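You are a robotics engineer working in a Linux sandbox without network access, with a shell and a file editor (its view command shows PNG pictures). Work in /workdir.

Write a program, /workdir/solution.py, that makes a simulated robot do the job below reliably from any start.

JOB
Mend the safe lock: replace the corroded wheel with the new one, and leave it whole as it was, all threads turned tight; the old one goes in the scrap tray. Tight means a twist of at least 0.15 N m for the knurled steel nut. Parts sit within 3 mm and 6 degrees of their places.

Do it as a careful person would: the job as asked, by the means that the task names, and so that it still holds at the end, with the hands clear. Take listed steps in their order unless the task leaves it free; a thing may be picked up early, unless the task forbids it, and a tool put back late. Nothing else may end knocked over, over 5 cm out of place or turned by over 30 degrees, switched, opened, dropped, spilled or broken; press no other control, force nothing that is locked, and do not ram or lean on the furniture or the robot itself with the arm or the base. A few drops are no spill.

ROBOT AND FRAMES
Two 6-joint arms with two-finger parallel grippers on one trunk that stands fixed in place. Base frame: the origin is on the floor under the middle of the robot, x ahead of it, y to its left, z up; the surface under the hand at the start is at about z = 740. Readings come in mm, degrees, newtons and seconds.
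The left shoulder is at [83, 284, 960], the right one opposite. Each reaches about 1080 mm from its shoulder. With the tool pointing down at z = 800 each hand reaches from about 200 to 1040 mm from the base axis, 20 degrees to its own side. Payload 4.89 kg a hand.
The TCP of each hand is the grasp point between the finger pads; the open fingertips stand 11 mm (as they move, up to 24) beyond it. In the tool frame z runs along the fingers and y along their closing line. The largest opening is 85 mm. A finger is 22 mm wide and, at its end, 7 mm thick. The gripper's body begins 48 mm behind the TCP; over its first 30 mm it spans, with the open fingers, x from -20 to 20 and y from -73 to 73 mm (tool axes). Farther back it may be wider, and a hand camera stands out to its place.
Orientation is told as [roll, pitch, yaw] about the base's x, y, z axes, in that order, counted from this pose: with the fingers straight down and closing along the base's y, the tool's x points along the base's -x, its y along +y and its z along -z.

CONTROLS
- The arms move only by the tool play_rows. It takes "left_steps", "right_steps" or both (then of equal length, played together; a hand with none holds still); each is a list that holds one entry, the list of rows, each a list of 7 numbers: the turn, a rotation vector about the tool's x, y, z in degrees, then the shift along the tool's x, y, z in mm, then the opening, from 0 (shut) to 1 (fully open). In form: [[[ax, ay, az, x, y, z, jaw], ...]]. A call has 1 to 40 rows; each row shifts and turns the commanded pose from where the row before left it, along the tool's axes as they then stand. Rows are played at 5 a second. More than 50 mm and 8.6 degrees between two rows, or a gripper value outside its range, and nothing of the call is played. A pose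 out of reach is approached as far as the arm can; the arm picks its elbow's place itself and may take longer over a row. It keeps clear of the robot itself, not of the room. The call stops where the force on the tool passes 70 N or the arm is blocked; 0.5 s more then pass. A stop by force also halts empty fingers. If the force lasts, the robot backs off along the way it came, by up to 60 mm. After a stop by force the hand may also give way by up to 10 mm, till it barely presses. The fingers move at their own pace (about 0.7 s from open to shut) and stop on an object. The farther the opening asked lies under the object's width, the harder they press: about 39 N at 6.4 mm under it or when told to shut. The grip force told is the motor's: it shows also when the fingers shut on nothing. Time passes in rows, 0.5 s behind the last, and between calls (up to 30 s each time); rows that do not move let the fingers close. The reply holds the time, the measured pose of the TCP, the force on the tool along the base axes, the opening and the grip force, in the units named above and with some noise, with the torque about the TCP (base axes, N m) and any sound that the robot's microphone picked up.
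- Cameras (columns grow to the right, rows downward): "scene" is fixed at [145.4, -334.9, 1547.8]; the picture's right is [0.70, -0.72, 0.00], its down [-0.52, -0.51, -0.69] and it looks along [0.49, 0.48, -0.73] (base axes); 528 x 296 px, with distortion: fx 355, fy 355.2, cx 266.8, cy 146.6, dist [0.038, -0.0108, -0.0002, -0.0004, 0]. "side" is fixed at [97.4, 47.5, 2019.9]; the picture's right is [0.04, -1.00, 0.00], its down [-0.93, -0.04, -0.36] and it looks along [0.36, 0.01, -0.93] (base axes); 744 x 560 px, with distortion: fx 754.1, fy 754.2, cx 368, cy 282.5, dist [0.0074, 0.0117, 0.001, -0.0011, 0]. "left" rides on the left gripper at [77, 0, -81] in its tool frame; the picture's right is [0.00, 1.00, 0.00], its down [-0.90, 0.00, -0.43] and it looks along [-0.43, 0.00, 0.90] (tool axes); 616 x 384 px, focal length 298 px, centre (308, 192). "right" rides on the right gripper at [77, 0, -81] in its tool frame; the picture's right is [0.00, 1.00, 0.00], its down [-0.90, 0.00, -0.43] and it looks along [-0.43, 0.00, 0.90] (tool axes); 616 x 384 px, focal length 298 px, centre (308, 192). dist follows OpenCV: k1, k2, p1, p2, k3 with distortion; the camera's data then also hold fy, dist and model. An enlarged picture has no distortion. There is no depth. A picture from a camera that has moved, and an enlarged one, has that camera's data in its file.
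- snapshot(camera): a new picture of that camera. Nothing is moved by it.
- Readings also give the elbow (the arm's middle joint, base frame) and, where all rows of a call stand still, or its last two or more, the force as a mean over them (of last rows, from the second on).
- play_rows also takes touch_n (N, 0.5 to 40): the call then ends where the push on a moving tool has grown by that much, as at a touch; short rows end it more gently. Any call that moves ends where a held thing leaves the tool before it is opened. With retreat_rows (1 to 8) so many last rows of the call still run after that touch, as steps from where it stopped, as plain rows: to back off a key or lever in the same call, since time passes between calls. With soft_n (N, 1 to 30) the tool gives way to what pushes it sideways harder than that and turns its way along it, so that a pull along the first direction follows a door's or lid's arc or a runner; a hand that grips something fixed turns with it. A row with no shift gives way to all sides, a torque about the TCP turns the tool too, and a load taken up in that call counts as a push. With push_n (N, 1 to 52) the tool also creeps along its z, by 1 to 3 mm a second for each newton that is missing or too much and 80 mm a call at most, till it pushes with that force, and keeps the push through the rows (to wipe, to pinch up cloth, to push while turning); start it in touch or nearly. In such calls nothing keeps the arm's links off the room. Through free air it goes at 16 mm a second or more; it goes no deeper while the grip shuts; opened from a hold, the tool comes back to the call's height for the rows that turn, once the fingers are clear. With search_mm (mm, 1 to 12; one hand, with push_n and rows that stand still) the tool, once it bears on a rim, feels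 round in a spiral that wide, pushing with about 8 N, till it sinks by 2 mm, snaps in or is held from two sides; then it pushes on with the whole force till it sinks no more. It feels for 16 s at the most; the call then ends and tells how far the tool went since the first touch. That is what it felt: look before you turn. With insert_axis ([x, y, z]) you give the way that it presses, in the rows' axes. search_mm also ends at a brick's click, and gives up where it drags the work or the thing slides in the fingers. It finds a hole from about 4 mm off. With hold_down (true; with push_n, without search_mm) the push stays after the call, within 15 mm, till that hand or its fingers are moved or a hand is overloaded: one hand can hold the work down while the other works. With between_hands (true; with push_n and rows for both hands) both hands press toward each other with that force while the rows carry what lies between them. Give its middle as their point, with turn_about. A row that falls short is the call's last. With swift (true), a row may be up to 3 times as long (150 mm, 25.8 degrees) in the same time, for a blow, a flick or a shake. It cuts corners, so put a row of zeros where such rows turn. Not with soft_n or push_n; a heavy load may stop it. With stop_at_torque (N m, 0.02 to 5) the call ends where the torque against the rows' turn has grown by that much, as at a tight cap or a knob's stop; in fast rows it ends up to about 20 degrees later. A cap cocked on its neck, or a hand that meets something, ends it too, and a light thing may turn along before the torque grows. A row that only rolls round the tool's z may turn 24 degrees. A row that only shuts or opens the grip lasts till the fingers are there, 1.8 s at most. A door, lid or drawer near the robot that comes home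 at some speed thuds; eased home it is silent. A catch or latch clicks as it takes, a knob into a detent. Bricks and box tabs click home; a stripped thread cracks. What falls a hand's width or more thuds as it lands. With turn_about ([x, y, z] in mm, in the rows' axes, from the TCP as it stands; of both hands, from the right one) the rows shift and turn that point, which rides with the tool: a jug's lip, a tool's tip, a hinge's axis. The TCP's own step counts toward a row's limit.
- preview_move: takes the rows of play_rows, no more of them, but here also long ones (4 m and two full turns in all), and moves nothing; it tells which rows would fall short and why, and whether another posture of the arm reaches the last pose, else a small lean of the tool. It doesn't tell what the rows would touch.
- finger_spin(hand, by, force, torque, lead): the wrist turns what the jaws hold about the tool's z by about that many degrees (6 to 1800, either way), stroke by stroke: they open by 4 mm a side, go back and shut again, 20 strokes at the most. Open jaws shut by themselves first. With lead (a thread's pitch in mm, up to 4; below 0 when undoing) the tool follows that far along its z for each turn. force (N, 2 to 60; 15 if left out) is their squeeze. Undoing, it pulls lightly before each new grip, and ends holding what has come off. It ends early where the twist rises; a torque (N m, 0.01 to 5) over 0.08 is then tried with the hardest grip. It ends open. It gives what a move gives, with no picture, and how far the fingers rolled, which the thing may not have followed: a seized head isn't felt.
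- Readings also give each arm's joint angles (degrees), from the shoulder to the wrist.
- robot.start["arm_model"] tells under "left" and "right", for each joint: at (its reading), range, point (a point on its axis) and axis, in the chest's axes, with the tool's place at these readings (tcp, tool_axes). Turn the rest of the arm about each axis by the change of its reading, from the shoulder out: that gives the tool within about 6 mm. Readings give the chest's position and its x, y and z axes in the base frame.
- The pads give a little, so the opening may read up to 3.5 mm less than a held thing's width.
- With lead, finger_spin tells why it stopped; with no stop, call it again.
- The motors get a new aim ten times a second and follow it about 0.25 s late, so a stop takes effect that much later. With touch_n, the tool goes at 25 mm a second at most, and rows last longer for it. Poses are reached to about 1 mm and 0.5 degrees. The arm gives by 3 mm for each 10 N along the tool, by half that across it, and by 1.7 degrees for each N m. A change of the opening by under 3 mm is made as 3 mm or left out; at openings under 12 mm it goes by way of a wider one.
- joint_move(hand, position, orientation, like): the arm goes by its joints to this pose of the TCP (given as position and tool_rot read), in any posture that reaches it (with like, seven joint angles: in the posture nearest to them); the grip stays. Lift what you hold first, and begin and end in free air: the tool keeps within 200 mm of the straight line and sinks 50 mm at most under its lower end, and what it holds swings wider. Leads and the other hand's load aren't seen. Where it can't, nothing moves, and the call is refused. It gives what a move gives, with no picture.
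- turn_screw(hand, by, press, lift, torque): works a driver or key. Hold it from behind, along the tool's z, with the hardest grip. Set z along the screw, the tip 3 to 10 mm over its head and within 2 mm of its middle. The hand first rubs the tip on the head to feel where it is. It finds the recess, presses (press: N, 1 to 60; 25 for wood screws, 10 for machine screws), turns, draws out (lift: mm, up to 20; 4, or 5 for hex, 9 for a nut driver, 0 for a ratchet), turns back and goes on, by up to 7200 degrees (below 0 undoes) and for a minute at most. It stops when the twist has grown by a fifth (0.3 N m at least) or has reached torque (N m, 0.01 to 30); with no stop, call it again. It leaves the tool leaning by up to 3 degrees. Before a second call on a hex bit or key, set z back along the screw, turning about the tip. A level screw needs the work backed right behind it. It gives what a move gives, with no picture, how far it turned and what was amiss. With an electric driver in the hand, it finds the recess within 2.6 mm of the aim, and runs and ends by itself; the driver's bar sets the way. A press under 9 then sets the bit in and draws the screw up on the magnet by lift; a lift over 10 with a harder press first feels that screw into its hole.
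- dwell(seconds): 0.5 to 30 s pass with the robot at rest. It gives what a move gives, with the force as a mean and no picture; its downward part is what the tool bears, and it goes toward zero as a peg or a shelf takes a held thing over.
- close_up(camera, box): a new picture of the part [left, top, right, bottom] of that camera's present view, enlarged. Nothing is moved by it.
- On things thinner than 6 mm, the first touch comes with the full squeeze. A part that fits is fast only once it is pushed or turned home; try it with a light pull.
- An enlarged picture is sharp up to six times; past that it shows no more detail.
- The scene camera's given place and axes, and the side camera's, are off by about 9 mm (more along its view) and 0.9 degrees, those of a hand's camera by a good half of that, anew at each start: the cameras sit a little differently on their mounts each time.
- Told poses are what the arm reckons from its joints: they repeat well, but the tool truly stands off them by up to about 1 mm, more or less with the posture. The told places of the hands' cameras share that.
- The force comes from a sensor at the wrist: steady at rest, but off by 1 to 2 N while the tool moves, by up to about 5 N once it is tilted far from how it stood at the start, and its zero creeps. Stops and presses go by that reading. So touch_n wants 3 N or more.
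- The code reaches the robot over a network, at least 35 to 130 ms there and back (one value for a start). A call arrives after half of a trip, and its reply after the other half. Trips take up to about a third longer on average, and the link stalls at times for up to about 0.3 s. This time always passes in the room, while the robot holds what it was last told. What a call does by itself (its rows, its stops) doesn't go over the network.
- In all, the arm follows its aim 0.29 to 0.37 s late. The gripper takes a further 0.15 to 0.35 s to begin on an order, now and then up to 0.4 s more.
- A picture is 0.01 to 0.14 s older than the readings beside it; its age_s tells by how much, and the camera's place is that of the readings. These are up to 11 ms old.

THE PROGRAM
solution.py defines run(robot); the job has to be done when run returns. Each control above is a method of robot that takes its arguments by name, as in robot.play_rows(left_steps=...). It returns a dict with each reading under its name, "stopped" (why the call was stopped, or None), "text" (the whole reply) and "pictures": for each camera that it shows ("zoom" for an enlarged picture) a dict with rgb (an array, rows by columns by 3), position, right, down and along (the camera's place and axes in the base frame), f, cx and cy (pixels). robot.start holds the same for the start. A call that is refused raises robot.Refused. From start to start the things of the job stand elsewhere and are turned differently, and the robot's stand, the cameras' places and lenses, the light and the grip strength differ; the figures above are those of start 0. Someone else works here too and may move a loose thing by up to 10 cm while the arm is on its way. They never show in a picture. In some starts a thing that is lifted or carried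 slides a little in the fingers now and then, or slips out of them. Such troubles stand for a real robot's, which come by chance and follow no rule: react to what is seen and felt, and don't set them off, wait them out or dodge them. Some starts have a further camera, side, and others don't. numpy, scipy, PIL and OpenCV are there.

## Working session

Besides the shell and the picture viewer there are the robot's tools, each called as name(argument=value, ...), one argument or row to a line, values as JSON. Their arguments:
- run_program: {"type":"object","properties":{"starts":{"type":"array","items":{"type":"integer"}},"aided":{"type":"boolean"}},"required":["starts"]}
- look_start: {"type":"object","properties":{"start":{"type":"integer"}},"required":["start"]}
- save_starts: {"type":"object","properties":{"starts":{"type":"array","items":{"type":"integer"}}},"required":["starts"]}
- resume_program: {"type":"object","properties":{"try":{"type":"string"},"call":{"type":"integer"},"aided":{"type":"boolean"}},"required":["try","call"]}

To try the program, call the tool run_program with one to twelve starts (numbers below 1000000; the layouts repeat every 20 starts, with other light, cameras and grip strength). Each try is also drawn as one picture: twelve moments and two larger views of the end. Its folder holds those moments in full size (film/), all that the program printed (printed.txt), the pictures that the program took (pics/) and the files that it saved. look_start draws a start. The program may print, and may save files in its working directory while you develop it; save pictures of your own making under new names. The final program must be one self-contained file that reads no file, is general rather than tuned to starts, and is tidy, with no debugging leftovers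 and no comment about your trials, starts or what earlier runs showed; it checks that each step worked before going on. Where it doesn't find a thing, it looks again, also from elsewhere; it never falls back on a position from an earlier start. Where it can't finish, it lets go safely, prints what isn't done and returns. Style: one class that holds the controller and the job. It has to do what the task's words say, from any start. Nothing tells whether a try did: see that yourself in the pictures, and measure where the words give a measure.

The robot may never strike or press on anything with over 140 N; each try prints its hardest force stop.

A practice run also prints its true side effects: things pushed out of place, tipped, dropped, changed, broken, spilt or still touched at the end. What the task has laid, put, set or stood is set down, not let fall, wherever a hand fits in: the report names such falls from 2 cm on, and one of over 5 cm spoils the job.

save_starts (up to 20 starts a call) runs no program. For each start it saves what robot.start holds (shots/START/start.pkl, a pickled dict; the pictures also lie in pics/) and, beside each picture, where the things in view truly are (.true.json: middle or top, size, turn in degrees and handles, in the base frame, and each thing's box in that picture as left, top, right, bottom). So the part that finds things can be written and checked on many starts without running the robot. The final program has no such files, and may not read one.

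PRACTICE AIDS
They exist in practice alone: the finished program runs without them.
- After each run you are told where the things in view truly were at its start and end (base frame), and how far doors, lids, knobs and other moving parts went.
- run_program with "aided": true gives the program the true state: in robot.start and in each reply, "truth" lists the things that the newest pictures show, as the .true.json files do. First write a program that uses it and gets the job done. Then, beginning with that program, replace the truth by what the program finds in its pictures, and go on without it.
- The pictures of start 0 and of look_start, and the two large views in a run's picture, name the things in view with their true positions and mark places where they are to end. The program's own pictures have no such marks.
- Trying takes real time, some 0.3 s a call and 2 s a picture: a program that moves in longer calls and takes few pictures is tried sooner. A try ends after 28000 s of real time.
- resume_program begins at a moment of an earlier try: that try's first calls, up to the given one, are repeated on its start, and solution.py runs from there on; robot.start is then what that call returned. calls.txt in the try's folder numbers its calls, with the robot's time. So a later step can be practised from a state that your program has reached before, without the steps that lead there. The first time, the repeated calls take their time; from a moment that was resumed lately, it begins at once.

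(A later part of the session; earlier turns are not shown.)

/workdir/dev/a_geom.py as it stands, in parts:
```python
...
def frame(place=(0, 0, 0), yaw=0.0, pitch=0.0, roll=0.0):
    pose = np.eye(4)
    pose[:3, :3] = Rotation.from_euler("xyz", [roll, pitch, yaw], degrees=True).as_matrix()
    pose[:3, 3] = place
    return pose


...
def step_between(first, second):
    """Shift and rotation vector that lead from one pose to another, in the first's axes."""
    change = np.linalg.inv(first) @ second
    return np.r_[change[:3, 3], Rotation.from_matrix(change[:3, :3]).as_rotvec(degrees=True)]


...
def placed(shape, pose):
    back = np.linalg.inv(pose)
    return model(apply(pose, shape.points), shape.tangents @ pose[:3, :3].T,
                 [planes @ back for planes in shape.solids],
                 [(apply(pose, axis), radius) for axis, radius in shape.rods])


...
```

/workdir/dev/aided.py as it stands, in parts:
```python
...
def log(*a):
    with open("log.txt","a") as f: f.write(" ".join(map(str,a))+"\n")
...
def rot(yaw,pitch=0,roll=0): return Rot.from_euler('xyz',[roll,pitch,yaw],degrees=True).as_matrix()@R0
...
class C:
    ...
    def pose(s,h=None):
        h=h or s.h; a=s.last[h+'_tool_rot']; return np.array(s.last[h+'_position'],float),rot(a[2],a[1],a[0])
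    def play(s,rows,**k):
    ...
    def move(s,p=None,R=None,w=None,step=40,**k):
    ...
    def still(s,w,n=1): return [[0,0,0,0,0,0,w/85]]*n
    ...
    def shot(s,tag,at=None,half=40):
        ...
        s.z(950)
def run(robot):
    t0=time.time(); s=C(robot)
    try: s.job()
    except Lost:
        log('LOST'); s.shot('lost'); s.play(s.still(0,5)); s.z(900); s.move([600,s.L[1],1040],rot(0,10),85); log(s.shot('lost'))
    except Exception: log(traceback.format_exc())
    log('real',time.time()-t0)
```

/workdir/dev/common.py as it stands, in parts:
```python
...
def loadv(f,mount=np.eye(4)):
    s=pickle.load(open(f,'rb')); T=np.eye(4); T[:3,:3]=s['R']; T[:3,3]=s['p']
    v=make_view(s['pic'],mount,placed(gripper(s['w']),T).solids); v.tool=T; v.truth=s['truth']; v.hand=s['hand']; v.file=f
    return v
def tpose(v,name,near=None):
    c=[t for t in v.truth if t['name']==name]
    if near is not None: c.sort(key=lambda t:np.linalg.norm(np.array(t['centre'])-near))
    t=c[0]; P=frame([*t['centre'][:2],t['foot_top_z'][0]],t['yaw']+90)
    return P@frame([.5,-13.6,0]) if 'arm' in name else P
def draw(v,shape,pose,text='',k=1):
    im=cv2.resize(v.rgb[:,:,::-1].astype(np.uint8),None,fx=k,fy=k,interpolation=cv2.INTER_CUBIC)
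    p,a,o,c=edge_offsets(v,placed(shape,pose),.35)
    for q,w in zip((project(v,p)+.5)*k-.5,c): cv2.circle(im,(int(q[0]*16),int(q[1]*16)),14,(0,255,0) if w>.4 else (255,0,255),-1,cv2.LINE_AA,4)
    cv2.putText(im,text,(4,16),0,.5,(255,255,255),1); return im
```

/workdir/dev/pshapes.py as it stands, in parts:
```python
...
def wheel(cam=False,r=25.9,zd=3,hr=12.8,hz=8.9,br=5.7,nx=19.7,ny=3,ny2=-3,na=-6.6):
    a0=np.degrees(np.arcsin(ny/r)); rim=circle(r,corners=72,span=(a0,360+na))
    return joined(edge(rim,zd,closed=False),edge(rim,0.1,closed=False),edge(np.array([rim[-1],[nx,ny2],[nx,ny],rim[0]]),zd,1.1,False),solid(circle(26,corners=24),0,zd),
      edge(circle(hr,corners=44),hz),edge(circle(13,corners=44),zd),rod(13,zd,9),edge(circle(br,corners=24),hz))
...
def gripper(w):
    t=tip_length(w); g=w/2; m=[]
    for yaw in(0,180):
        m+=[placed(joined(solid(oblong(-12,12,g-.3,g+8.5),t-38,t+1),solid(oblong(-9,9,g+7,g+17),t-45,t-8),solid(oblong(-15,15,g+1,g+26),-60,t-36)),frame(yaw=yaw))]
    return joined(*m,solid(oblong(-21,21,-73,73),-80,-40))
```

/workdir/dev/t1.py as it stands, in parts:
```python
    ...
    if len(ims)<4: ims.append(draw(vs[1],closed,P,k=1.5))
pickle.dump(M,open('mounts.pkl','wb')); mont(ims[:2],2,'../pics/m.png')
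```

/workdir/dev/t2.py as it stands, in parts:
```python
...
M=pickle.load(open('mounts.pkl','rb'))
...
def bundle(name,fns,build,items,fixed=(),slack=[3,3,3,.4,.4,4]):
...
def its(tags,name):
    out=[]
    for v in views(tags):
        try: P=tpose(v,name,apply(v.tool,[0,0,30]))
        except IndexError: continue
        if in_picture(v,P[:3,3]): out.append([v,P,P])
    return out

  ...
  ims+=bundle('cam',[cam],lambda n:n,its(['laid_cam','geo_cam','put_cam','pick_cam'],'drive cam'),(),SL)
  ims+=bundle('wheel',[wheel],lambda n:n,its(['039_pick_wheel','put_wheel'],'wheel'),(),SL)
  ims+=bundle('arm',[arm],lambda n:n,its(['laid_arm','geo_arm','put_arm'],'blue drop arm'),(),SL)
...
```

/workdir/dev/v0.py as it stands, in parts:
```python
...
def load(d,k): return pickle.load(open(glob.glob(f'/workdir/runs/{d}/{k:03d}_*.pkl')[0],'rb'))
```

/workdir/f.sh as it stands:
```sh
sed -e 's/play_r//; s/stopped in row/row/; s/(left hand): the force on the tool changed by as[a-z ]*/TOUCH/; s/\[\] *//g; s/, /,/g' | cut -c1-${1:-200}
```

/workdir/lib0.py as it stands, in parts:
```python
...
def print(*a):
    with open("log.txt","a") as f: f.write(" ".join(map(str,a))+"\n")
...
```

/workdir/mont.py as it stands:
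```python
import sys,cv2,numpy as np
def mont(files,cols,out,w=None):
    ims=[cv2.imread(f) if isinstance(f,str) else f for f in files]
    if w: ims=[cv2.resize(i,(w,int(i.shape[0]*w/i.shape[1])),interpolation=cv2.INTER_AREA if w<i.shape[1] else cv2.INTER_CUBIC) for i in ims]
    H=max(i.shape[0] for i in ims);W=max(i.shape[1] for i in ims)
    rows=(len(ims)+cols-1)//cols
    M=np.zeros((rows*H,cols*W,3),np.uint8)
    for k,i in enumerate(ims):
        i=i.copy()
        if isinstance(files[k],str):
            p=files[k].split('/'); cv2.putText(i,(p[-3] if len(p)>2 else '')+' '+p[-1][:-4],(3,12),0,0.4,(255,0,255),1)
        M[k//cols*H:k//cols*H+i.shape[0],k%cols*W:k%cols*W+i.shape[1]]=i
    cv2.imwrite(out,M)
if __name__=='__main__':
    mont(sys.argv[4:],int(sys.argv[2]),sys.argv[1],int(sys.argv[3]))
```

View /workdir/start0/pics/000_side.png

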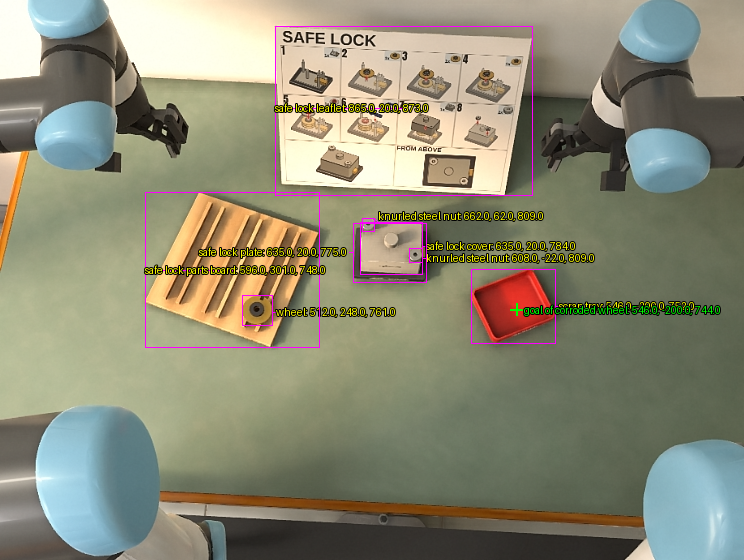

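```bash
cd /workdir; cat > dev/mm.py <<'E'
import pickle,glob,sys,cv2,numpy as np
sys.path.append('/workdir')
from mont import mont
d=sys.argv[1]; ns=[int(x) for x in sys.argv[2].split(',')]
ims=[]
for n in ns:
    f=glob.glob(f'{d}/{n:03d}_*.pkl')[0]; s=pickle.load(open(f,'rb'))
    im=np.ascontiguousarray(np.asarray(s['pic']['rgb'])[:,:,::-1]); cv2.putText(im,f.split('/')[-1]+str(im.shape[:2]),(4,18),0,.6,(255,0,255),2); ims.append(im)
mont(ims,4,'/workdir/pics/m.png',480)
E
python dev/mm.py runs/007_start4 7,9,12,14,21,22,25,26,30,31,35,39,40,41,45,49,50,54,58,60
```

```text
(no output)
```

View /workdir/pics/m.png

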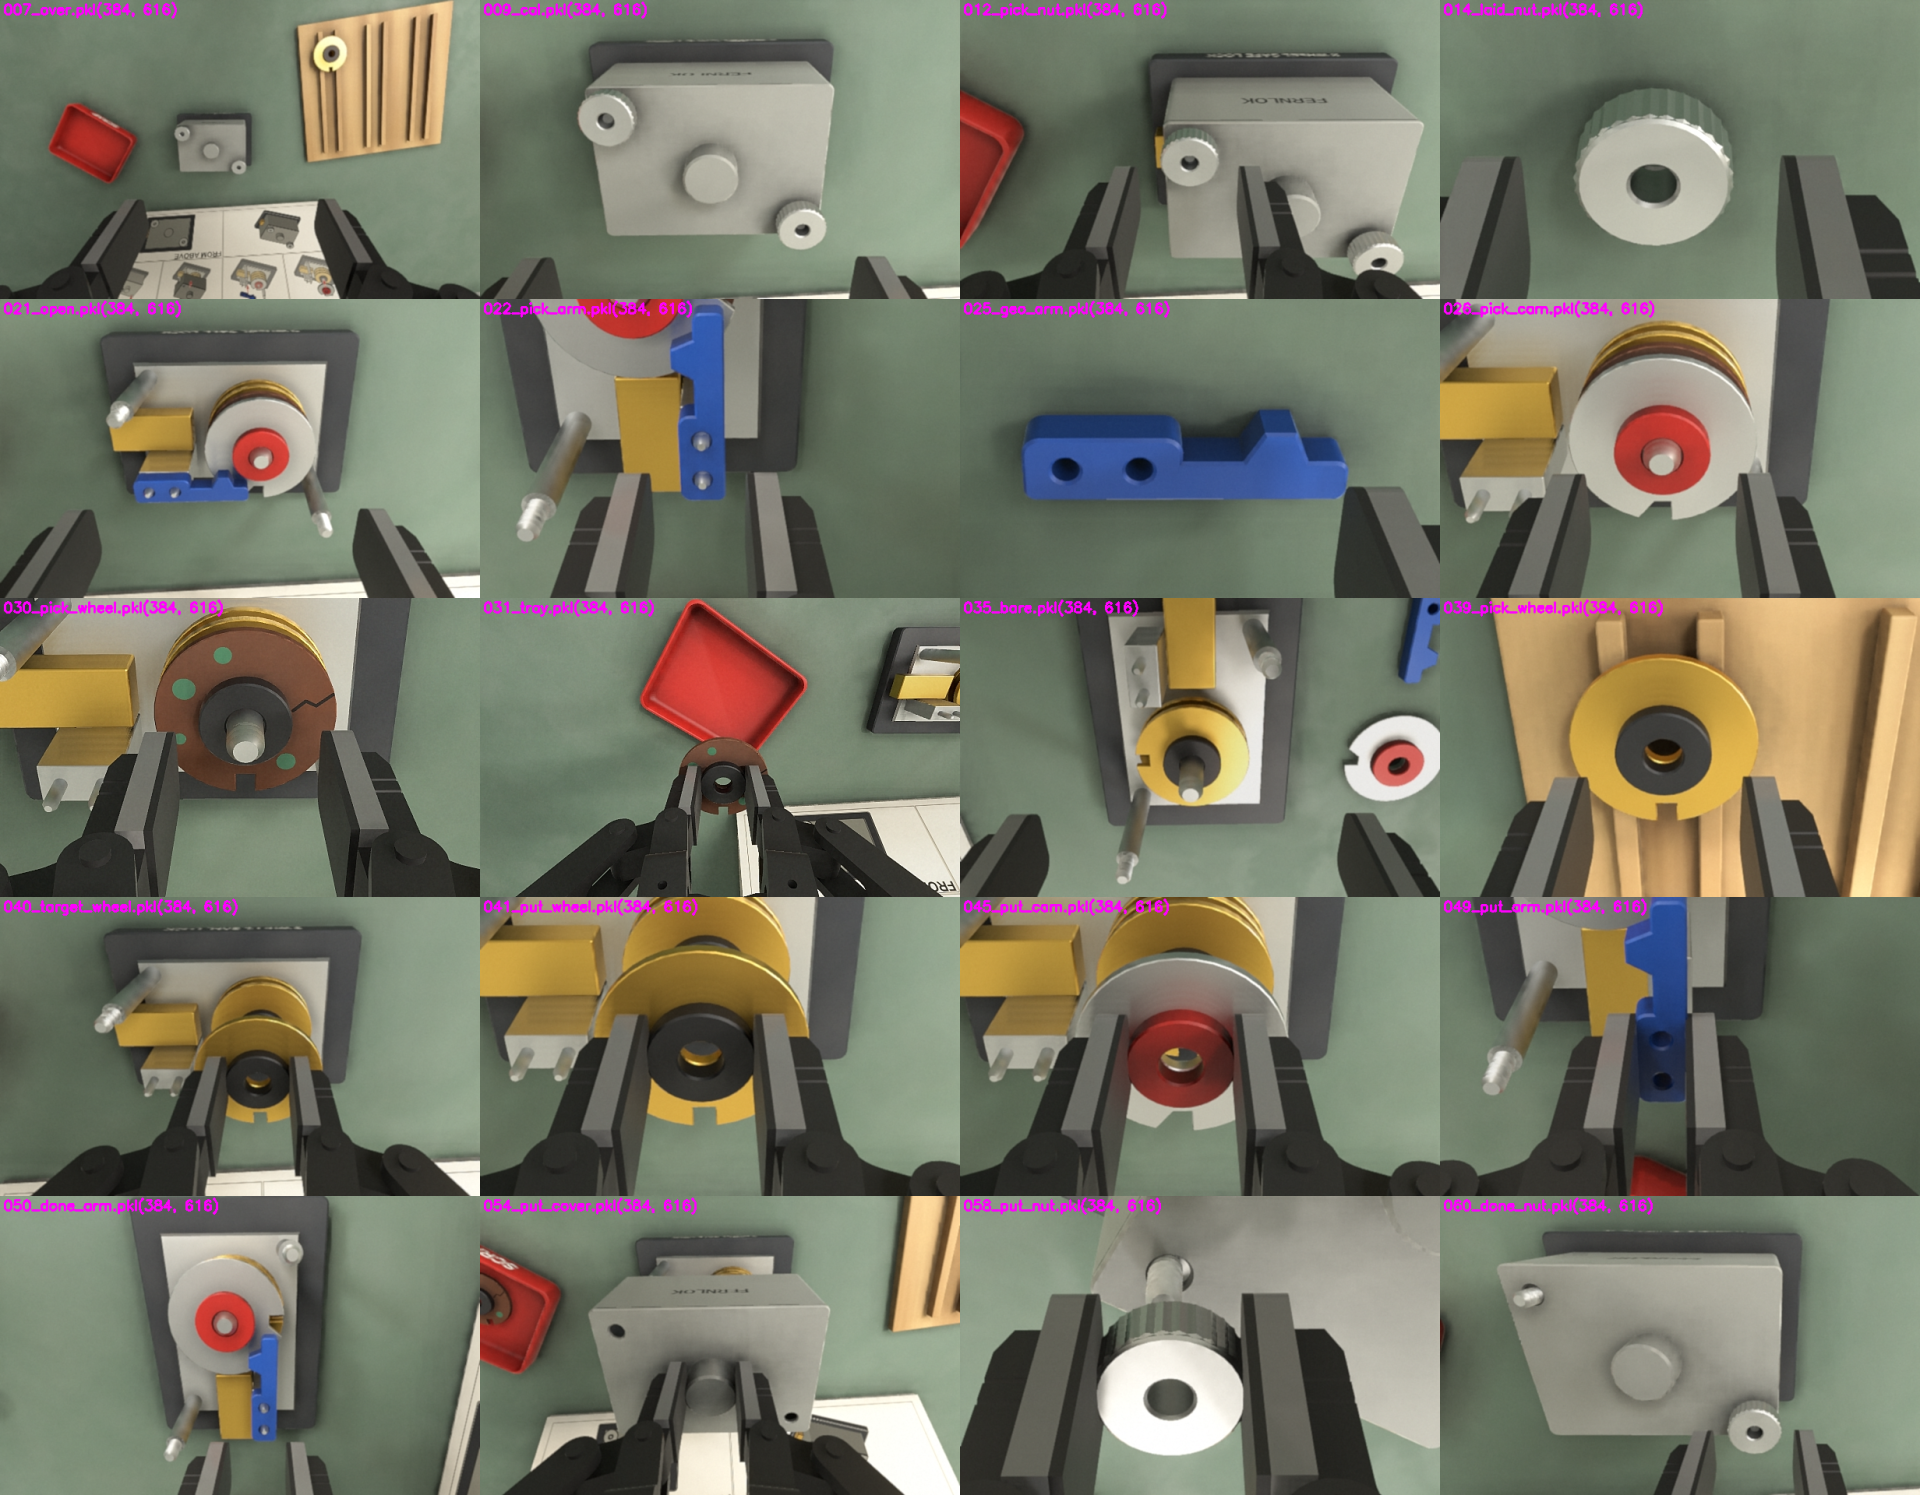

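```bash
cd /workdir; grep -n "close_up\|snapshot" runs/007_start4/calls.txt | awk '{print NR": "$0}' | cut -c1-80 | sed -n '12,66p'; grep shot runs/007_start4/log.txt | sed -n '12,66p' | cut -c1-200; python - <<'E'
import pickle
s=pickle.load(open('runs/007_start4/051_over.pkl','rb'))
for t in s['truth']: print(t)
E
```

```text
12: 27:27 47.4 s close_up
13: 55:55 121.0 s close_up
14: 61:61 128.4 s close_up
15: 64:64 132.2 s close_up
16: 92:92 207.9 s close_up
17: 98:98 215.7 s close_up
18: 101:101 219.2 s close_up
19: 106:106 225.9 s close_up
20: 112:112 234.0 s close_up
21: 115:115 237.5 s close_up
22: 118:118 241.7 s close_up
23: 123:123 247.3 s close_up
24: 129:129 254.8 s close_up
25: 131:131 258.1 s close_up
26: 135:135 262.5 s close_up
27: 141:141 270.1 s close_up
28: 147:147 277.5 s close_up
29: 150:150 282.5 s close_up
30: 155:155 292.0 s close_up
31: 163:163 302.7 s snapshot
32: 165:165 304.4 s close_up
33: 171:171 311.4 s close_up
34: 173:173 313.3 s snapshot
35: 177:177 323.6 s close_up
36: 179:179 326.9 s close_up
37: 181:181 330.1 s close_up
38: 183:183 333.2 s close_up
39: 188:188 342.9 s close_up
40: 196:196 353.8 s close_up
41: 197:197 353.9 s close_up
42: 202:202 362.8 s close_up
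43: 205:205 365.6 s close_up
44: 213:213 376.4 s close_up
45: 214:214 376.5 s close_up
46: 219:219 383.8 s close_up
47: 222:222 388.4 s close_up
48: 229:229 397.4 s close_up
49: 230:230 397.5 s close_up
50: 235:235 403.3 s close_up
51: 237:237 406.5 s snapshot
52: 240:240 410.1 s close_up
53: 246:246 418.8 s close_up
54: 247:247 418.9 s close_up
55: 252:252 428.0 s close_up
56: 255:255 431.2 s close_up
57: 262:262 442.4 s close_up
58: 263:263 442.5 s close_up
59: 281:281 513.6 s close_up
60: 299:299 540.6 s close_up
61: 302:302 544.0 s close_up
62: 309:309 555.4 s close_up
63: 310:310 555.5 s close_up
64: 328:328 629.4 s close_up
65: 333:333 648.1 s close_up
shot 12 pick_nut [('steel nut', [608.0, -22.0, 809.0], -90.0, 0)]
shot 13 held_nut [('steel nut', [608.0, -22.0, 828.0], -76.0, 0)]
shot 14 laid_nut [('steel nut', [460.0, -25.0, 746.0], -76.0, 0)]
shot 15 pick_nut [('steel nut', [662.0, 62.0, 809.0], -90.0, 0)]
shot 16 held_nut [('steel nut', [662.0, 62.0, 829.0], -86.0, 0)]
shot 17 laid_nut [('steel nut', [460.0, 46.0, 746.0], -86.0, 0)]
shot 18 pick_cover [('ock cover', [635.0, 20.0, 784.0], -90.0, 0)]
shot 19 held_cover [('ock cover', [635.0, 20.0, 852.0], -90.0, 0)]
shot 20 laid_cover [('ock cover', [365.0, 1.0, 772.0], -90.0, 0)]
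shot 21 open [('wheel', [635.0, 34.0, 768.0], -90.0, 0), ('drive cam', [635.0, 34.0, 786.0], -90.0, 0), (' drop arm', [650.0, 1.0, 790.0], -90.0, 1), ('ded wheel', [635.0, 34.0, 777.0], -90.0, 0), ('o
shot 22 pick_arm [(' drop arm', [650.0, 1.0, 790.0], -90.0, 1)]
shot 23 held_arm [(' drop arm', [649.0, 1.0, 830.0], -90.0, 1)]
shot 24 laid_arm [(' drop arm', [529.0, -20.0, 744.0], -90.0, 0)]
shot 25 geo_arm [(' drop arm', [529.0, -20.0, 744.0], -90.0, 0)]
shot 26 pick_cam [('wheel', [635.0, 34.0, 768.0], -90.0, 0), ('drive cam', [635.0, 34.0, 786.0], -90.0, 0), ('ded wheel', [635.0, 34.0, 777.0], -90.0, 0), ('ock plate', [635.0, 20.0, 775.0], -90.0, 0)
shot 27 held_cam [('drive cam', [635.0, 34.0, 827.0], -90.0, 0)]
shot 28 laid_cam [('drive cam', [530.0, 51.0, 744.0], -90.0, 0)]
shot 29 geo_cam [('drive cam', [530.0, 51.0, 744.0], -90.0, 0)]
shot 30 pick_wheel [('wheel', [635.0, 34.0, 759.0], -90.0, 0), ('wheel', [635.0, 34.0, 768.0], -90.0, 0), ('ded wheel', [635.0, 34.0, 777.0], -90.0, 0), ('ock plate', [635.0, 20.0, 775.0], -90.0, 0)]
shot 31 tray []
shot 32 held_wheel [('ded wheel', [668.0, -196.0, 827.0], -90.0, 0)]
shot 33 laid_wheel [('ded wheel', [638.0, -195.0, 748.0], -90.0, 0), ('crap tray', [638.0, -196.0, 752.0], -123.0, 0)]
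shot 34 intray []
shot 35 bare [('wheel', [635.0, 34.0, 768.0], -90.0, 0), ('ock plate', [635.0, 20.0, 775.0], -90.0, 0)]
shot 36 bare [('wheel', [635.0, 34.0, 768.0], -90.0, 0), ('ock plate', [635.0, 20.0, 775.0], -90.0, 0)]
shot 37 bare [('wheel', [635.0, 34.0, 768.0], -90.0, 0), ('ock plate', [635.0, 20.0, 775.0], -90.0, 0)]
shot 38 bare [('wheel', [635.0, 34.0, 768.0], -90.0, 0), ('ock plate', [635.0, 20.0, 775.0], -90.0, 0)]
shot 39 pick_wheel [('wheel', [493.0, 208.0, 761.0], -82.0, 0)]
shot 40 target_wheel [('wheel', [635.0, 34.0, 768.0], -90.0, 0), ('ock plate', [635.0, 20.0, 775.0], -90.0, 0)]
shot 41 put_wheel [('wheel', [633.0, 34.0, 807.0], -90.0, 0)]
shot 42 done_wheel [('wheel', [635.0, 34.0, 768.0], -90.0, 0), ('wheel', [634.0, 34.0, 777.0], -89.0, 0), ('ock plate', [635.0, 20.0, 775.0], -90.0, 0)]
shot 43 pick_cam [('drive cam', [530.0, 51.0, 744.0], -90.0, 0)]
shot 44 target_cam [('wheel', [635.0, 34.0, 768.0], -90.0, 0), ('wheel', [634.0, 34.0, 777.0], -89.0, 0), ('ock plate', [635.0, 20.0, 775.0], -90.0, 0)]
shot 45 put_cam [('drive cam', [635.0, 34.0, 807.0], -89.0, 0)]
shot 46 done_cam [('wheel', [635.0, 34.0, 768.0], -90.0, 0), ('wheel', [634.0, 34.0, 777.0], -89.0, 0), ('drive cam', [634.0, 34.0, 786.0], -89.0, 0), ('ock plate', [635.0, 20.0, 775.0], -90.0, 0)]
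shot 47 pick_arm [(' drop arm', [529.0, -20.0, 744.0], -90.0, 0)]
shot 48 target_arm [('wheel', [635.0, 34.0, 768.0], -90.0, 0), ('wheel', [634.0, 34.0, 777.0], -89.0, 0), ('drive cam', [634.0, 34.0, 786.0], -89.0, 0), ('ock plate', [635.0, 20.0, 775.0], -90.0, 0)]
shot 49 put_arm [(' drop arm', [649.0, 0.0, 808.0], -90.0, 0)]
shot 50 done_arm [('wheel', [635.0, 34.0, 768.0], -90.0, 0), ('wheel', [634.0, 34.0, 777.0], -89.0, 0), ('drive cam', [634.0, 34.0, 786.0], -89.0, 0), (' drop arm', [650.0, 1.0, 790.0], -91.0, 1), ('o
shot 51 over []
shot 52 pick_cover [('ock cover', [365.0, 1.0, 772.0], -90.0, 0)]
shot 53 target_cover [('wheel', [635.0, 34.0, 768.0], -90.0, 0), ('wheel', [634.0, 34.0, 777.0], -89.0, 0), ('drive cam', [634.0, 34.0, 786.0], -89.0, 0), (' drop arm', [650.0, 1.0, 790.0], -91.0, 1),
shot 54 put_cover [('ock cover', [636.0, 19.0, 851.0], -90.0, 0)]
shot 55 done_cover [('wheel', [635.0, 34.0, 768.0], -90.0, 0), ('wheel', [634.0, 34.0, 777.0], -89.0, 0), ('drive cam', [634.0, 34.0, 786.0], -89.0, 0), (' drop arm', [650.0, 1.0, 790.0], -91.0, 1), (
shot 56 pick_nut [('steel nut', [460.0, 46.0, 746.0], -86.0, 0)]
shot 57 target_nut [('wheel', [635.0, 34.0, 768.0], -90.0, 0), ('wheel', [634.0, 34.0, 777.0], -89.0, 0), ('drive cam', [634.0, 34.0, 786.0], -89.0, 0), (' drop arm', [650.0, 1.0, 790.0], -91.0, 1), (
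shot 58 put_nut [('steel nut', [659.0, 63.0, 825.0], 34.0, 0)]
shot 59 seated [('steel nut', [661.0, 59.0, 809.0], 19.0, 0)]
shot 60 done_nut [('wheel', [634.0, 32.0, 768.0], -91.0, 0), ('wheel', [634.0, 32.0, 777.0], -90.0, 0), ('drive cam', [634.0, 32.0, 786.0], -90.0, 0), ('ock cover', [633.0, 17.0, 784.0], -91.0, 0), ('
shot 61 pick_nut [('steel nut', [460.0, -25.0, 746.0], -76.0, 0)]
shot 62 target_nut [('wheel', [634.0, 32.0, 768.0], -91.0, 0), ('wheel', [634.0, 32.0, 777.0], -90.0, 0), ('drive cam', [634.0, 32.0, 786.0], -90.0, 0), (' drop arm', [649.0, -1.0, 790.0], -92.0, 1), 
shot 63 put_nut [('steel nut', [607.0, -26.0, 826.0], 45.0, 1)]
shot 64 seated [('steel nut', [606.0, -25.0, 809.0], -70.0, 0)]
shot 65 done_nut [('wheel', [634.0, 31.0, 768.0], -91.0, 0), ('wheel', [634.0, 31.0, 777.0], -90.0, 0), ('drive cam', [634.0, 31.0, 786.0], -90.0, 0), (' drop arm', [649.0, -2.0, 790.0], -92.0, 1), ('
{'name': 'wheel', 'centre': [635.0, 34.0, 759.0], 'size': [52.0, 52.0, 9.0], 'yaw': -90.0, 'tilt': 0, 'foot_top_z': [755.0, 764.0]}
{'name': 'wheel', 'centre': [635.0, 34.0, 768.0], 'size': [52.0, 52.0, 9.0], 'yaw': -90.0, 'tilt': 0, 'foot_top_z': [764.0, 773.0]}
{'name': 'wheel', 'centre': [634.0, 34.0, 777.0], 'size': [52.0, 52.0, 9.0], 'yaw': -89.0, 'tilt': 0, 'foot_top_z': [773.0, 782.0]}
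{'name': 'drive cam', 'centre': [634.0, 34.0, 786.0], 'size': [52.0, 52.0, 9.0], 'yaw': -89.0, 'tilt': 0, 'foot_top_z': [782.0, 791.0]}
{'name': 'blue drop arm', 'centre': [650.0, 1.0, 790.0], 'size': [53.0, 13.0, 8.0], 'yaw': -91.0, 'tilt': 1, 'foot_top_z': [785.0, 794.0]}
{'name': 'safe lock cover', 'centre': [365.0, 1.0, 772.0], 'size': [106.0, 76.0, 64.0], 'yaw': -90.0, 'tilt': 0, 'foot_top_z': [740.0, 804.0]}
{'name': 'knurled steel nut', 'centre': [460.0, 46.0, 746.0], 'size': [22.0, 22.0, 13.0], 'yaw': -86.0, 'tilt': 0, 'foot_top_z': [740.0, 753.0]}
{'name': 'knurled steel nut', 'centre': [460.0, -25.0, 746.0], 'size': [22.0, 22.0, 13.0], 'yaw': -76.0, 'tilt': 0, 'foot_top_z': [740.0, 753.0]}
{'name': 'corroded wheel', 'centre': [638.0, -195.0, 748.0], 'size': [52.0, 52.0, 9.0], 'yaw': -90.0, 'tilt': 0, 'foot_top_z': [744.0, 753.0]}
{'name': 'scrap', 'top': [638.0, -196.0, 744.0], 'size': [114.0, 94.0], 'yaw': -123.0}
{'name': 'safe lock plate', 'centre': [635.0, 20.0, 775.0], 'size': [130.0, 96.0, 71.0], 'yaw': -90.0, 'tilt': 0, 'foot_top_z': [740.0, 811.0]}
{'name': 'scrap tray', 'centre': [638.0, -196.0, 752.0], 'size': [120.0, 100.0, 24.0], 'yaw': -123.0, 'tilt': 0, 'foot_top_z': [740.0, 764.0]}
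{'name': 'safe lock leaflet', 'centre': [867.0, 37.0, 873.0], 'size': [420.0, 193.0, 265.0], 'yaw': -86.0, 'tilt': 0, 'foot_top_z': [740.0, 1005.0]}
{'name': 'safe lock parts board', 'centre': [547.0, 291.0, 748.0], 'size': [240.0, 230.0, 17.0], 'yaw': -82.0, 'tilt': 0, 'foot_top_z': [740.0, 757.0]}
```

```bash
cd /workdir; python - <<'E'
s=open('dev/aided.py').read()
s=s[:s.index('def run(robot)')]
s+='''
def run(robot):
    s=C(robot); s.h='left'
    try:
        cam=np.array([530,51,740.]); arm=np.array([529,-20,740.]); nut=np.array([460,46,740.])
        s.z(900); s.move(cam+[0,0,160],rot(0))
        s.move(cam+[0,0,60],rot(-90,-30),85); s.shot('geo_cam',cam+[0,0,4],25)
        s.move(cam+[0,0,90],rot(-90,25),85); s.shot('geo_cam',cam+[0,0,4],30)
        s.move(cam+[0,0,60],rot(0,0),34)
        s.z(772); s.z(763,step=1.2,touch_n=4); s.play(s.still(34,3)); s.z(s.pose()[0][2]+1.3)
        s.play(s.still(0)); s.z(900); s.move([560,100,1000],rot(0))
        s.h='right'
        s.move([560,-150,1000],rot(90),85)
        for pitch,z in ((-64,985),(-80,940),(-100,910)):
            s.move([560,10,z],rot(90,pitch)); s.shot('side_cam',np.array([560,100,976.]),20)
        s.move([560,-150,1000],rot(90),85)
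    except Exception: log(traceback.format_exc())
'''
open('solution.py','w').write(s)
E
```

```text
(no output)
```

resume_program(
  try="007_start4",
  call=184,
  aided=true,
)

```text
start 4: the program ran to its end; ended at 370 s after 22 calls; force stops 0; side effects: sl scrap was pushed out of place; sl cam is still touched; picture: runs/008_start4/film.png
truly, at the start (base frame, mm): wheel middle [493.0, 208.0, 761.0], turned -82.0 degrees; safe lock cover middle [635.0, 20.0, 784.0], turned -90.0 degrees; knurled steel nut middle [662.0, 62.0, 809.0], turned -90.0 degrees; knurled steel nut middle [608.0, -22.0, 809.0], turned -90.0 degrees; scrap top [638.0, -196.0, 744.0], turned -123.0 degrees; scrap tray middle [638.0, -196.0, 752.0], turned -123.0 degrees; safe lock plate middle [635.0, 20.0, 775.0], turned -90.0 degrees; safe lock parts board middle [547.0, 291.0, 748.0], turned -82.0 degrees; safe lock leaflet middle [867.0, 37.0, 873.0], turned -86.0 degrees
truly, at the end (base frame, mm): wheel middle [635.0, 34.0, 759.0], turned -90.0 degrees; wheel middle [635.0, 34.0, 768.0], turned -90.0 degrees; wheel middle [493.0, 208.0, 761.0], turned -82.0 degrees; drive cam middle [560.0, 100.0, 977.0], turned -90.0 degrees; blue drop arm middle [529.0, -20.0, 744.0], turned -90.0 degrees; safe lock cover middle [365.0, 1.0, 772.0], turned -90.0 degrees; knurled steel nut middle [460.0, 46.0, 746.0], turned -86.0 degrees; knurled steel nut middle [460.0, -25.0, 746.0], turned -76.0 degrees; corroded wheel middle [687.0, -188.0, 748.0], turned -86.0 degrees; scrap top [703.0, -186.0, 744.0], turned -123.0 degrees; safe lock plate middle [635.0, 20.0, 775.0], turned -90.0 degrees; scrap tray middle [703.0, -186.0, 752.0], turned -123.0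 degrees; safe lock leaflet middle [867.0, 37.0, 873.0], turned -86.0 degrees; safe lock parts board middle [547.0, 291.0, 748.0], turned -82.0 degrees
```

View /workdir/runs/008_start4/film.png

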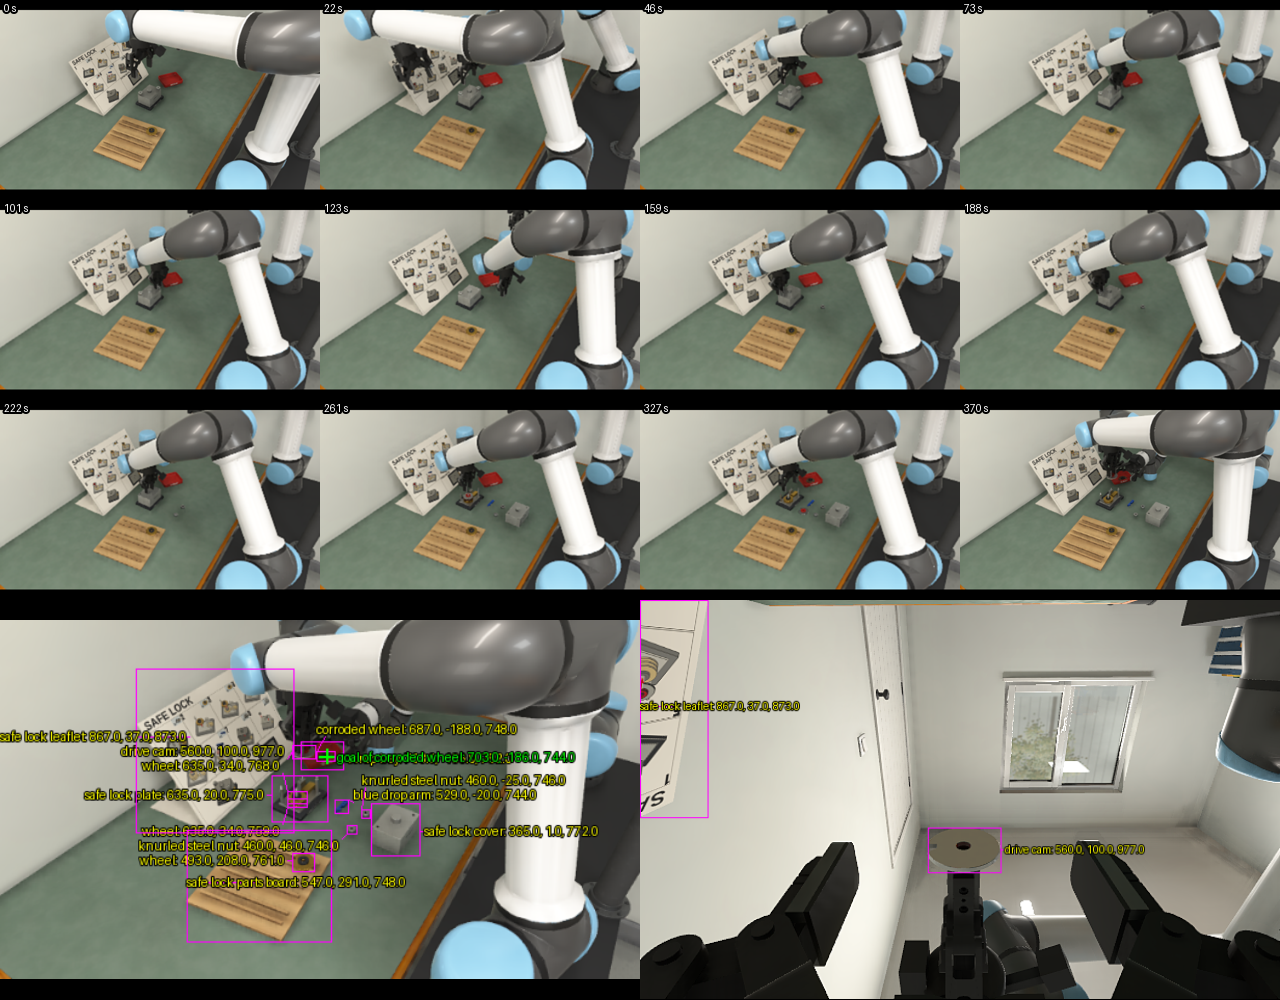

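```bash
cd /workdir; cat runs/008_start4/log.txt | sh f.sh; python dev/mm.py runs/008_start4 1,2,3,4,5
```

```text
    {} t 339.7 [632.6,20.0,899.9] [-0.1,0.2,-0.7] F [0.1,0.2,-0.4] T [-0.03,0.03,0.0] w 85.0 0.1 
    {} t 341.0 [530.4,51.5,899.7] [-0.1,0.1,-0.2] F [0.0,0.0,0.1] T [0.03,0.02,0.0] w 85.0 0.1 
    {} t 344.2 [529.9,50.9,800.1] [-0.2,-29.9,-90.0] F [0.2,-0.1,-1.5] T [-0.08,0.02,-0.04] w 85.0 0.1 
shot 1 geo_cam [('drive cam',[530.0,51.0,744.0],-90.0,0)]
    {} t 346.5 [530.2,51.1,830.1] [-0.2,25.2,-90.0] F [-0.4,-0.2,0.6] T [-0.01,-0.04,-0.01] w 85.0 0.0 
shot 2 geo_cam [('drive cam',[530.0,51.0,744.0],-90.0,0)]
    {} t 349.8 [530.2,50.9,800.5] [0.2,0.0,0.2] F [-0.1,0.0,-0.4] T [0.0,0.0,0.0] w 34.3 0.2 
    {} t 350.8 [529.6,51.8,772.0] [0.2,0.1,0.1] F [0.2,0.2,0.0] T [-0.02,0.03,0.0] w 34.3 0.0 
    {'touch_n': 4} t 353.0 [529.9,51.2,766.5] [0.2,0.1,0.1] F [-0.1,-0.1,1.0] T [0.03,0.0,0.0] w 34.3 0.1 ['row 8 TOUCH'] 
    {} t 354.4 [529.9,51.1,766.5] [0.2,0.1,0.1] F [0.2,0.2,0.2] T [-0.01,0.02,0.0] w 34.3 0.0 
    {} t 355.3 [529.9,51.1,767.5] [0.2,0.1,0.1] F [0.4,0.1,0.0] T [0.01,0.05,-0.01] w 34.3 0.0 
    {} t 356.9 [529.9,51.1,767.6] [0.2,0.1,0.1] F [0.3,0.0,-0.1] T [0.01,0.05,0.0] w 26.1 41.8 
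    {} t 358.4 [529.5,51.2,900.9] [0.2,0.1,0.1] F [0.2,-0.2,-1.2] T [0.04,0.05,-0.02] w 26.1 42.0 
    {} t 359.7 [560.3,99.9,1000.1] [0.2,0.1,0.1] F [-0.3,-0.2,-0.9] T [0.04,-0.03,-0.03] w 26.1 42.0 
    {} t 362.9 [559.8,-149.6,999.7] [0.0,-0.2,90.0] F [-0.3,0.0,-1.0] T [0.0,-0.05,0.01] w 85.0 0.0 
    {} t 365.4 [560.5,9.6,984.9] [0.1,-63.8,90.0] F [3.2,0.0,-0.8] T [0.12,0.2,0.41] w 85.0 0.2 
shot 3 side_cam [('drive cam',[560.0,100.0,977.0],-90.0,0)]
    {} t 366.7 [560.1,10.2,940.0] [-1.8,-79.6,91.6] F [3.4,0.8,-0.3] T [0.04,0.1,0.47] w 85.0 0.1 
shot 4 side_cam [('drive cam',[560.0,100.0,977.0],-90.0,0)]
    {} t 368.6 [559.7,11.0,921.2] [-176.1,-85.8,-94.1] F [3.6,0.7,-0.9] T [0.14,-0.02,0.51] w 85.0 0.1 ['hardest press of base,trunk or arm so far: 59 N'] 
shot 5 side_cam [('drive cam',[560.0,100.0,977.0],-90.0,0)]
    {} t 369.9 [560.4,2.6,923.8] [-7.0,-89.0,96.7] F [4.2,1.0,-1.3] T [0.19,0.04,0.58] w 85.0 0.1 ['hardest press of base,trunk or arm so far: 59 N'] 
```

View /workdir/pics/m.png

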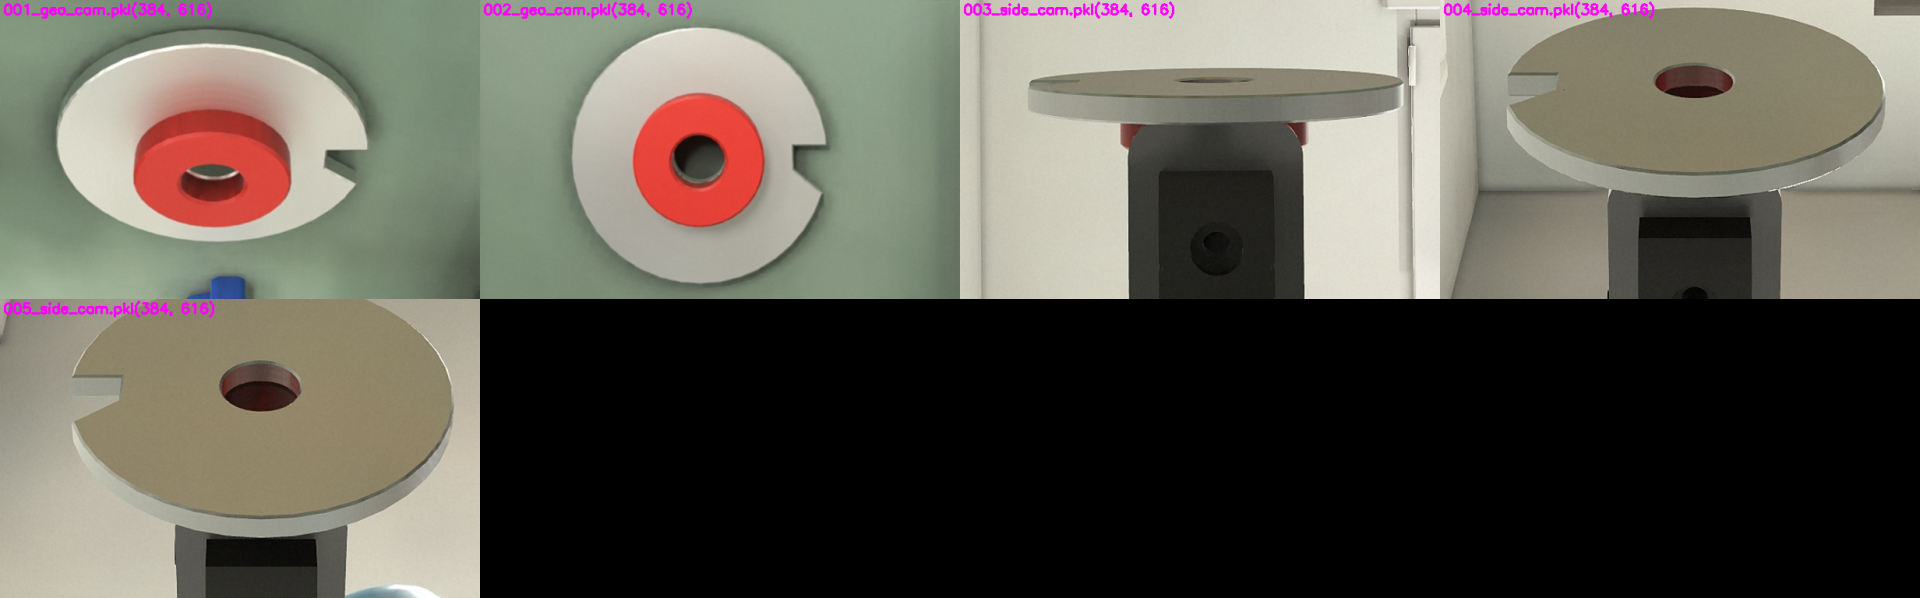

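```bash
cd /workdir/dev; cat > t3.py <<'E'
src=open('t2.py').read(); exec(src[:src.index('ims=[]')])
items=[]
for f in sorted(glob.glob('/workdir/runs/008_start4/*.pkl')):
    v=loadv(f); v.pose=v.told@M['/workdir/runs/007_start4',v.hand]
    if 'side' in f: v.screens+=placed(gripper(26),frame([560.3,99.9,1000.1])@np.diag([-1,1,-1,1.])).solids
    P=tpose(v,'drive cam'); items.append([v,P,P])
def cam(r=25.95,zd=3.6,hr=12.9,hz=8.8,br=5.5,nx=19.3,ny=2.1,ny2=-3,na=-17.4): return wheel(True,r,zd,hr,hz,br,nx,ny,ny2,na)
ims=bundle('cam',[cam],lambda n:n,items,(),[3,3,3,.4,.4,4])
for e in items: print(step_between(e[2],e[1]))
ims=[draw(e[0],cam(),e[1],k=1.5) for e in items[:4]]
SL=[3,3,2,.2,.2,4]
ims+=bundle('cam',[cam],lambda n:n,its(['laid_cam','geo_cam','put_cam','pick_cam'],'drive cam'),(),SL)
w0=wheel
def whl(r=25.95,zd=3.6,hr=12.9,hz=8.8,br=5.5,nx=19.5,ny=2.95,ny2=-2.95,na=-6.6): return w0(True,r,zd,hr,hz,br,nx,ny,ny2,na)
ims+=bundle('wheel',[whl],lambda n:n,its(['039_pick_wheel','put_wheel'],'wheel'),(),SL)
mont(ims,2,'../pics/m.png',800)
E
python t3.py
```

```text
cam 5 [0.86 0.87 0.88] r=26.28 zd=3.11 hr=13.20 hz=8.44 br=5.20 nx=19.21 ny=1.88 ny2=-2.87 na=-17.36
   err med [-0.44  1.32 -0.1  -0.35 -0.45 -0.37] sd [0.31 2.23 2.1  0.05 0.27 0.76]
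[-0.51 -2.58 -1.66 -0.29 -0.01  0.97]
[-0.44 -0.51 -3.99 -0.35  0.14  0.65]
[ 0.05  1.32 -0.1  -0.36 -0.48 -1.08]
[-0.08  3.13  1.35 -0.37 -0.49 -0.37]
[-0.83  3.26  1.73 -0.22 -0.45 -0.45]
cam 30 [0.52 0.53 0.92] r=26.54 zd=0.14 hr=13.22 hz=5.44 br=5.49 nx=19.57 ny=2.02 ny2=-3.18 na=-17.50
   err med [ 1.56 -0.25 -0.91 -0.02 -0.07  0.41] sd [1.22 0.84 0.86 0.09 0.27 0.45]
wheel 12 [0.81 0.81 0.83] r=26.52 zd=2.84 hr=13.23 hz=8.07 br=5.53 nx=19.95 ny=3.02 ny2=-3.01 na=-6.63
   err med [ 1.7  -0.04 -2.98  0.02  0.07  0.41] sd [0.39 0.38 0.47 0.06 0.07 0.46]
```

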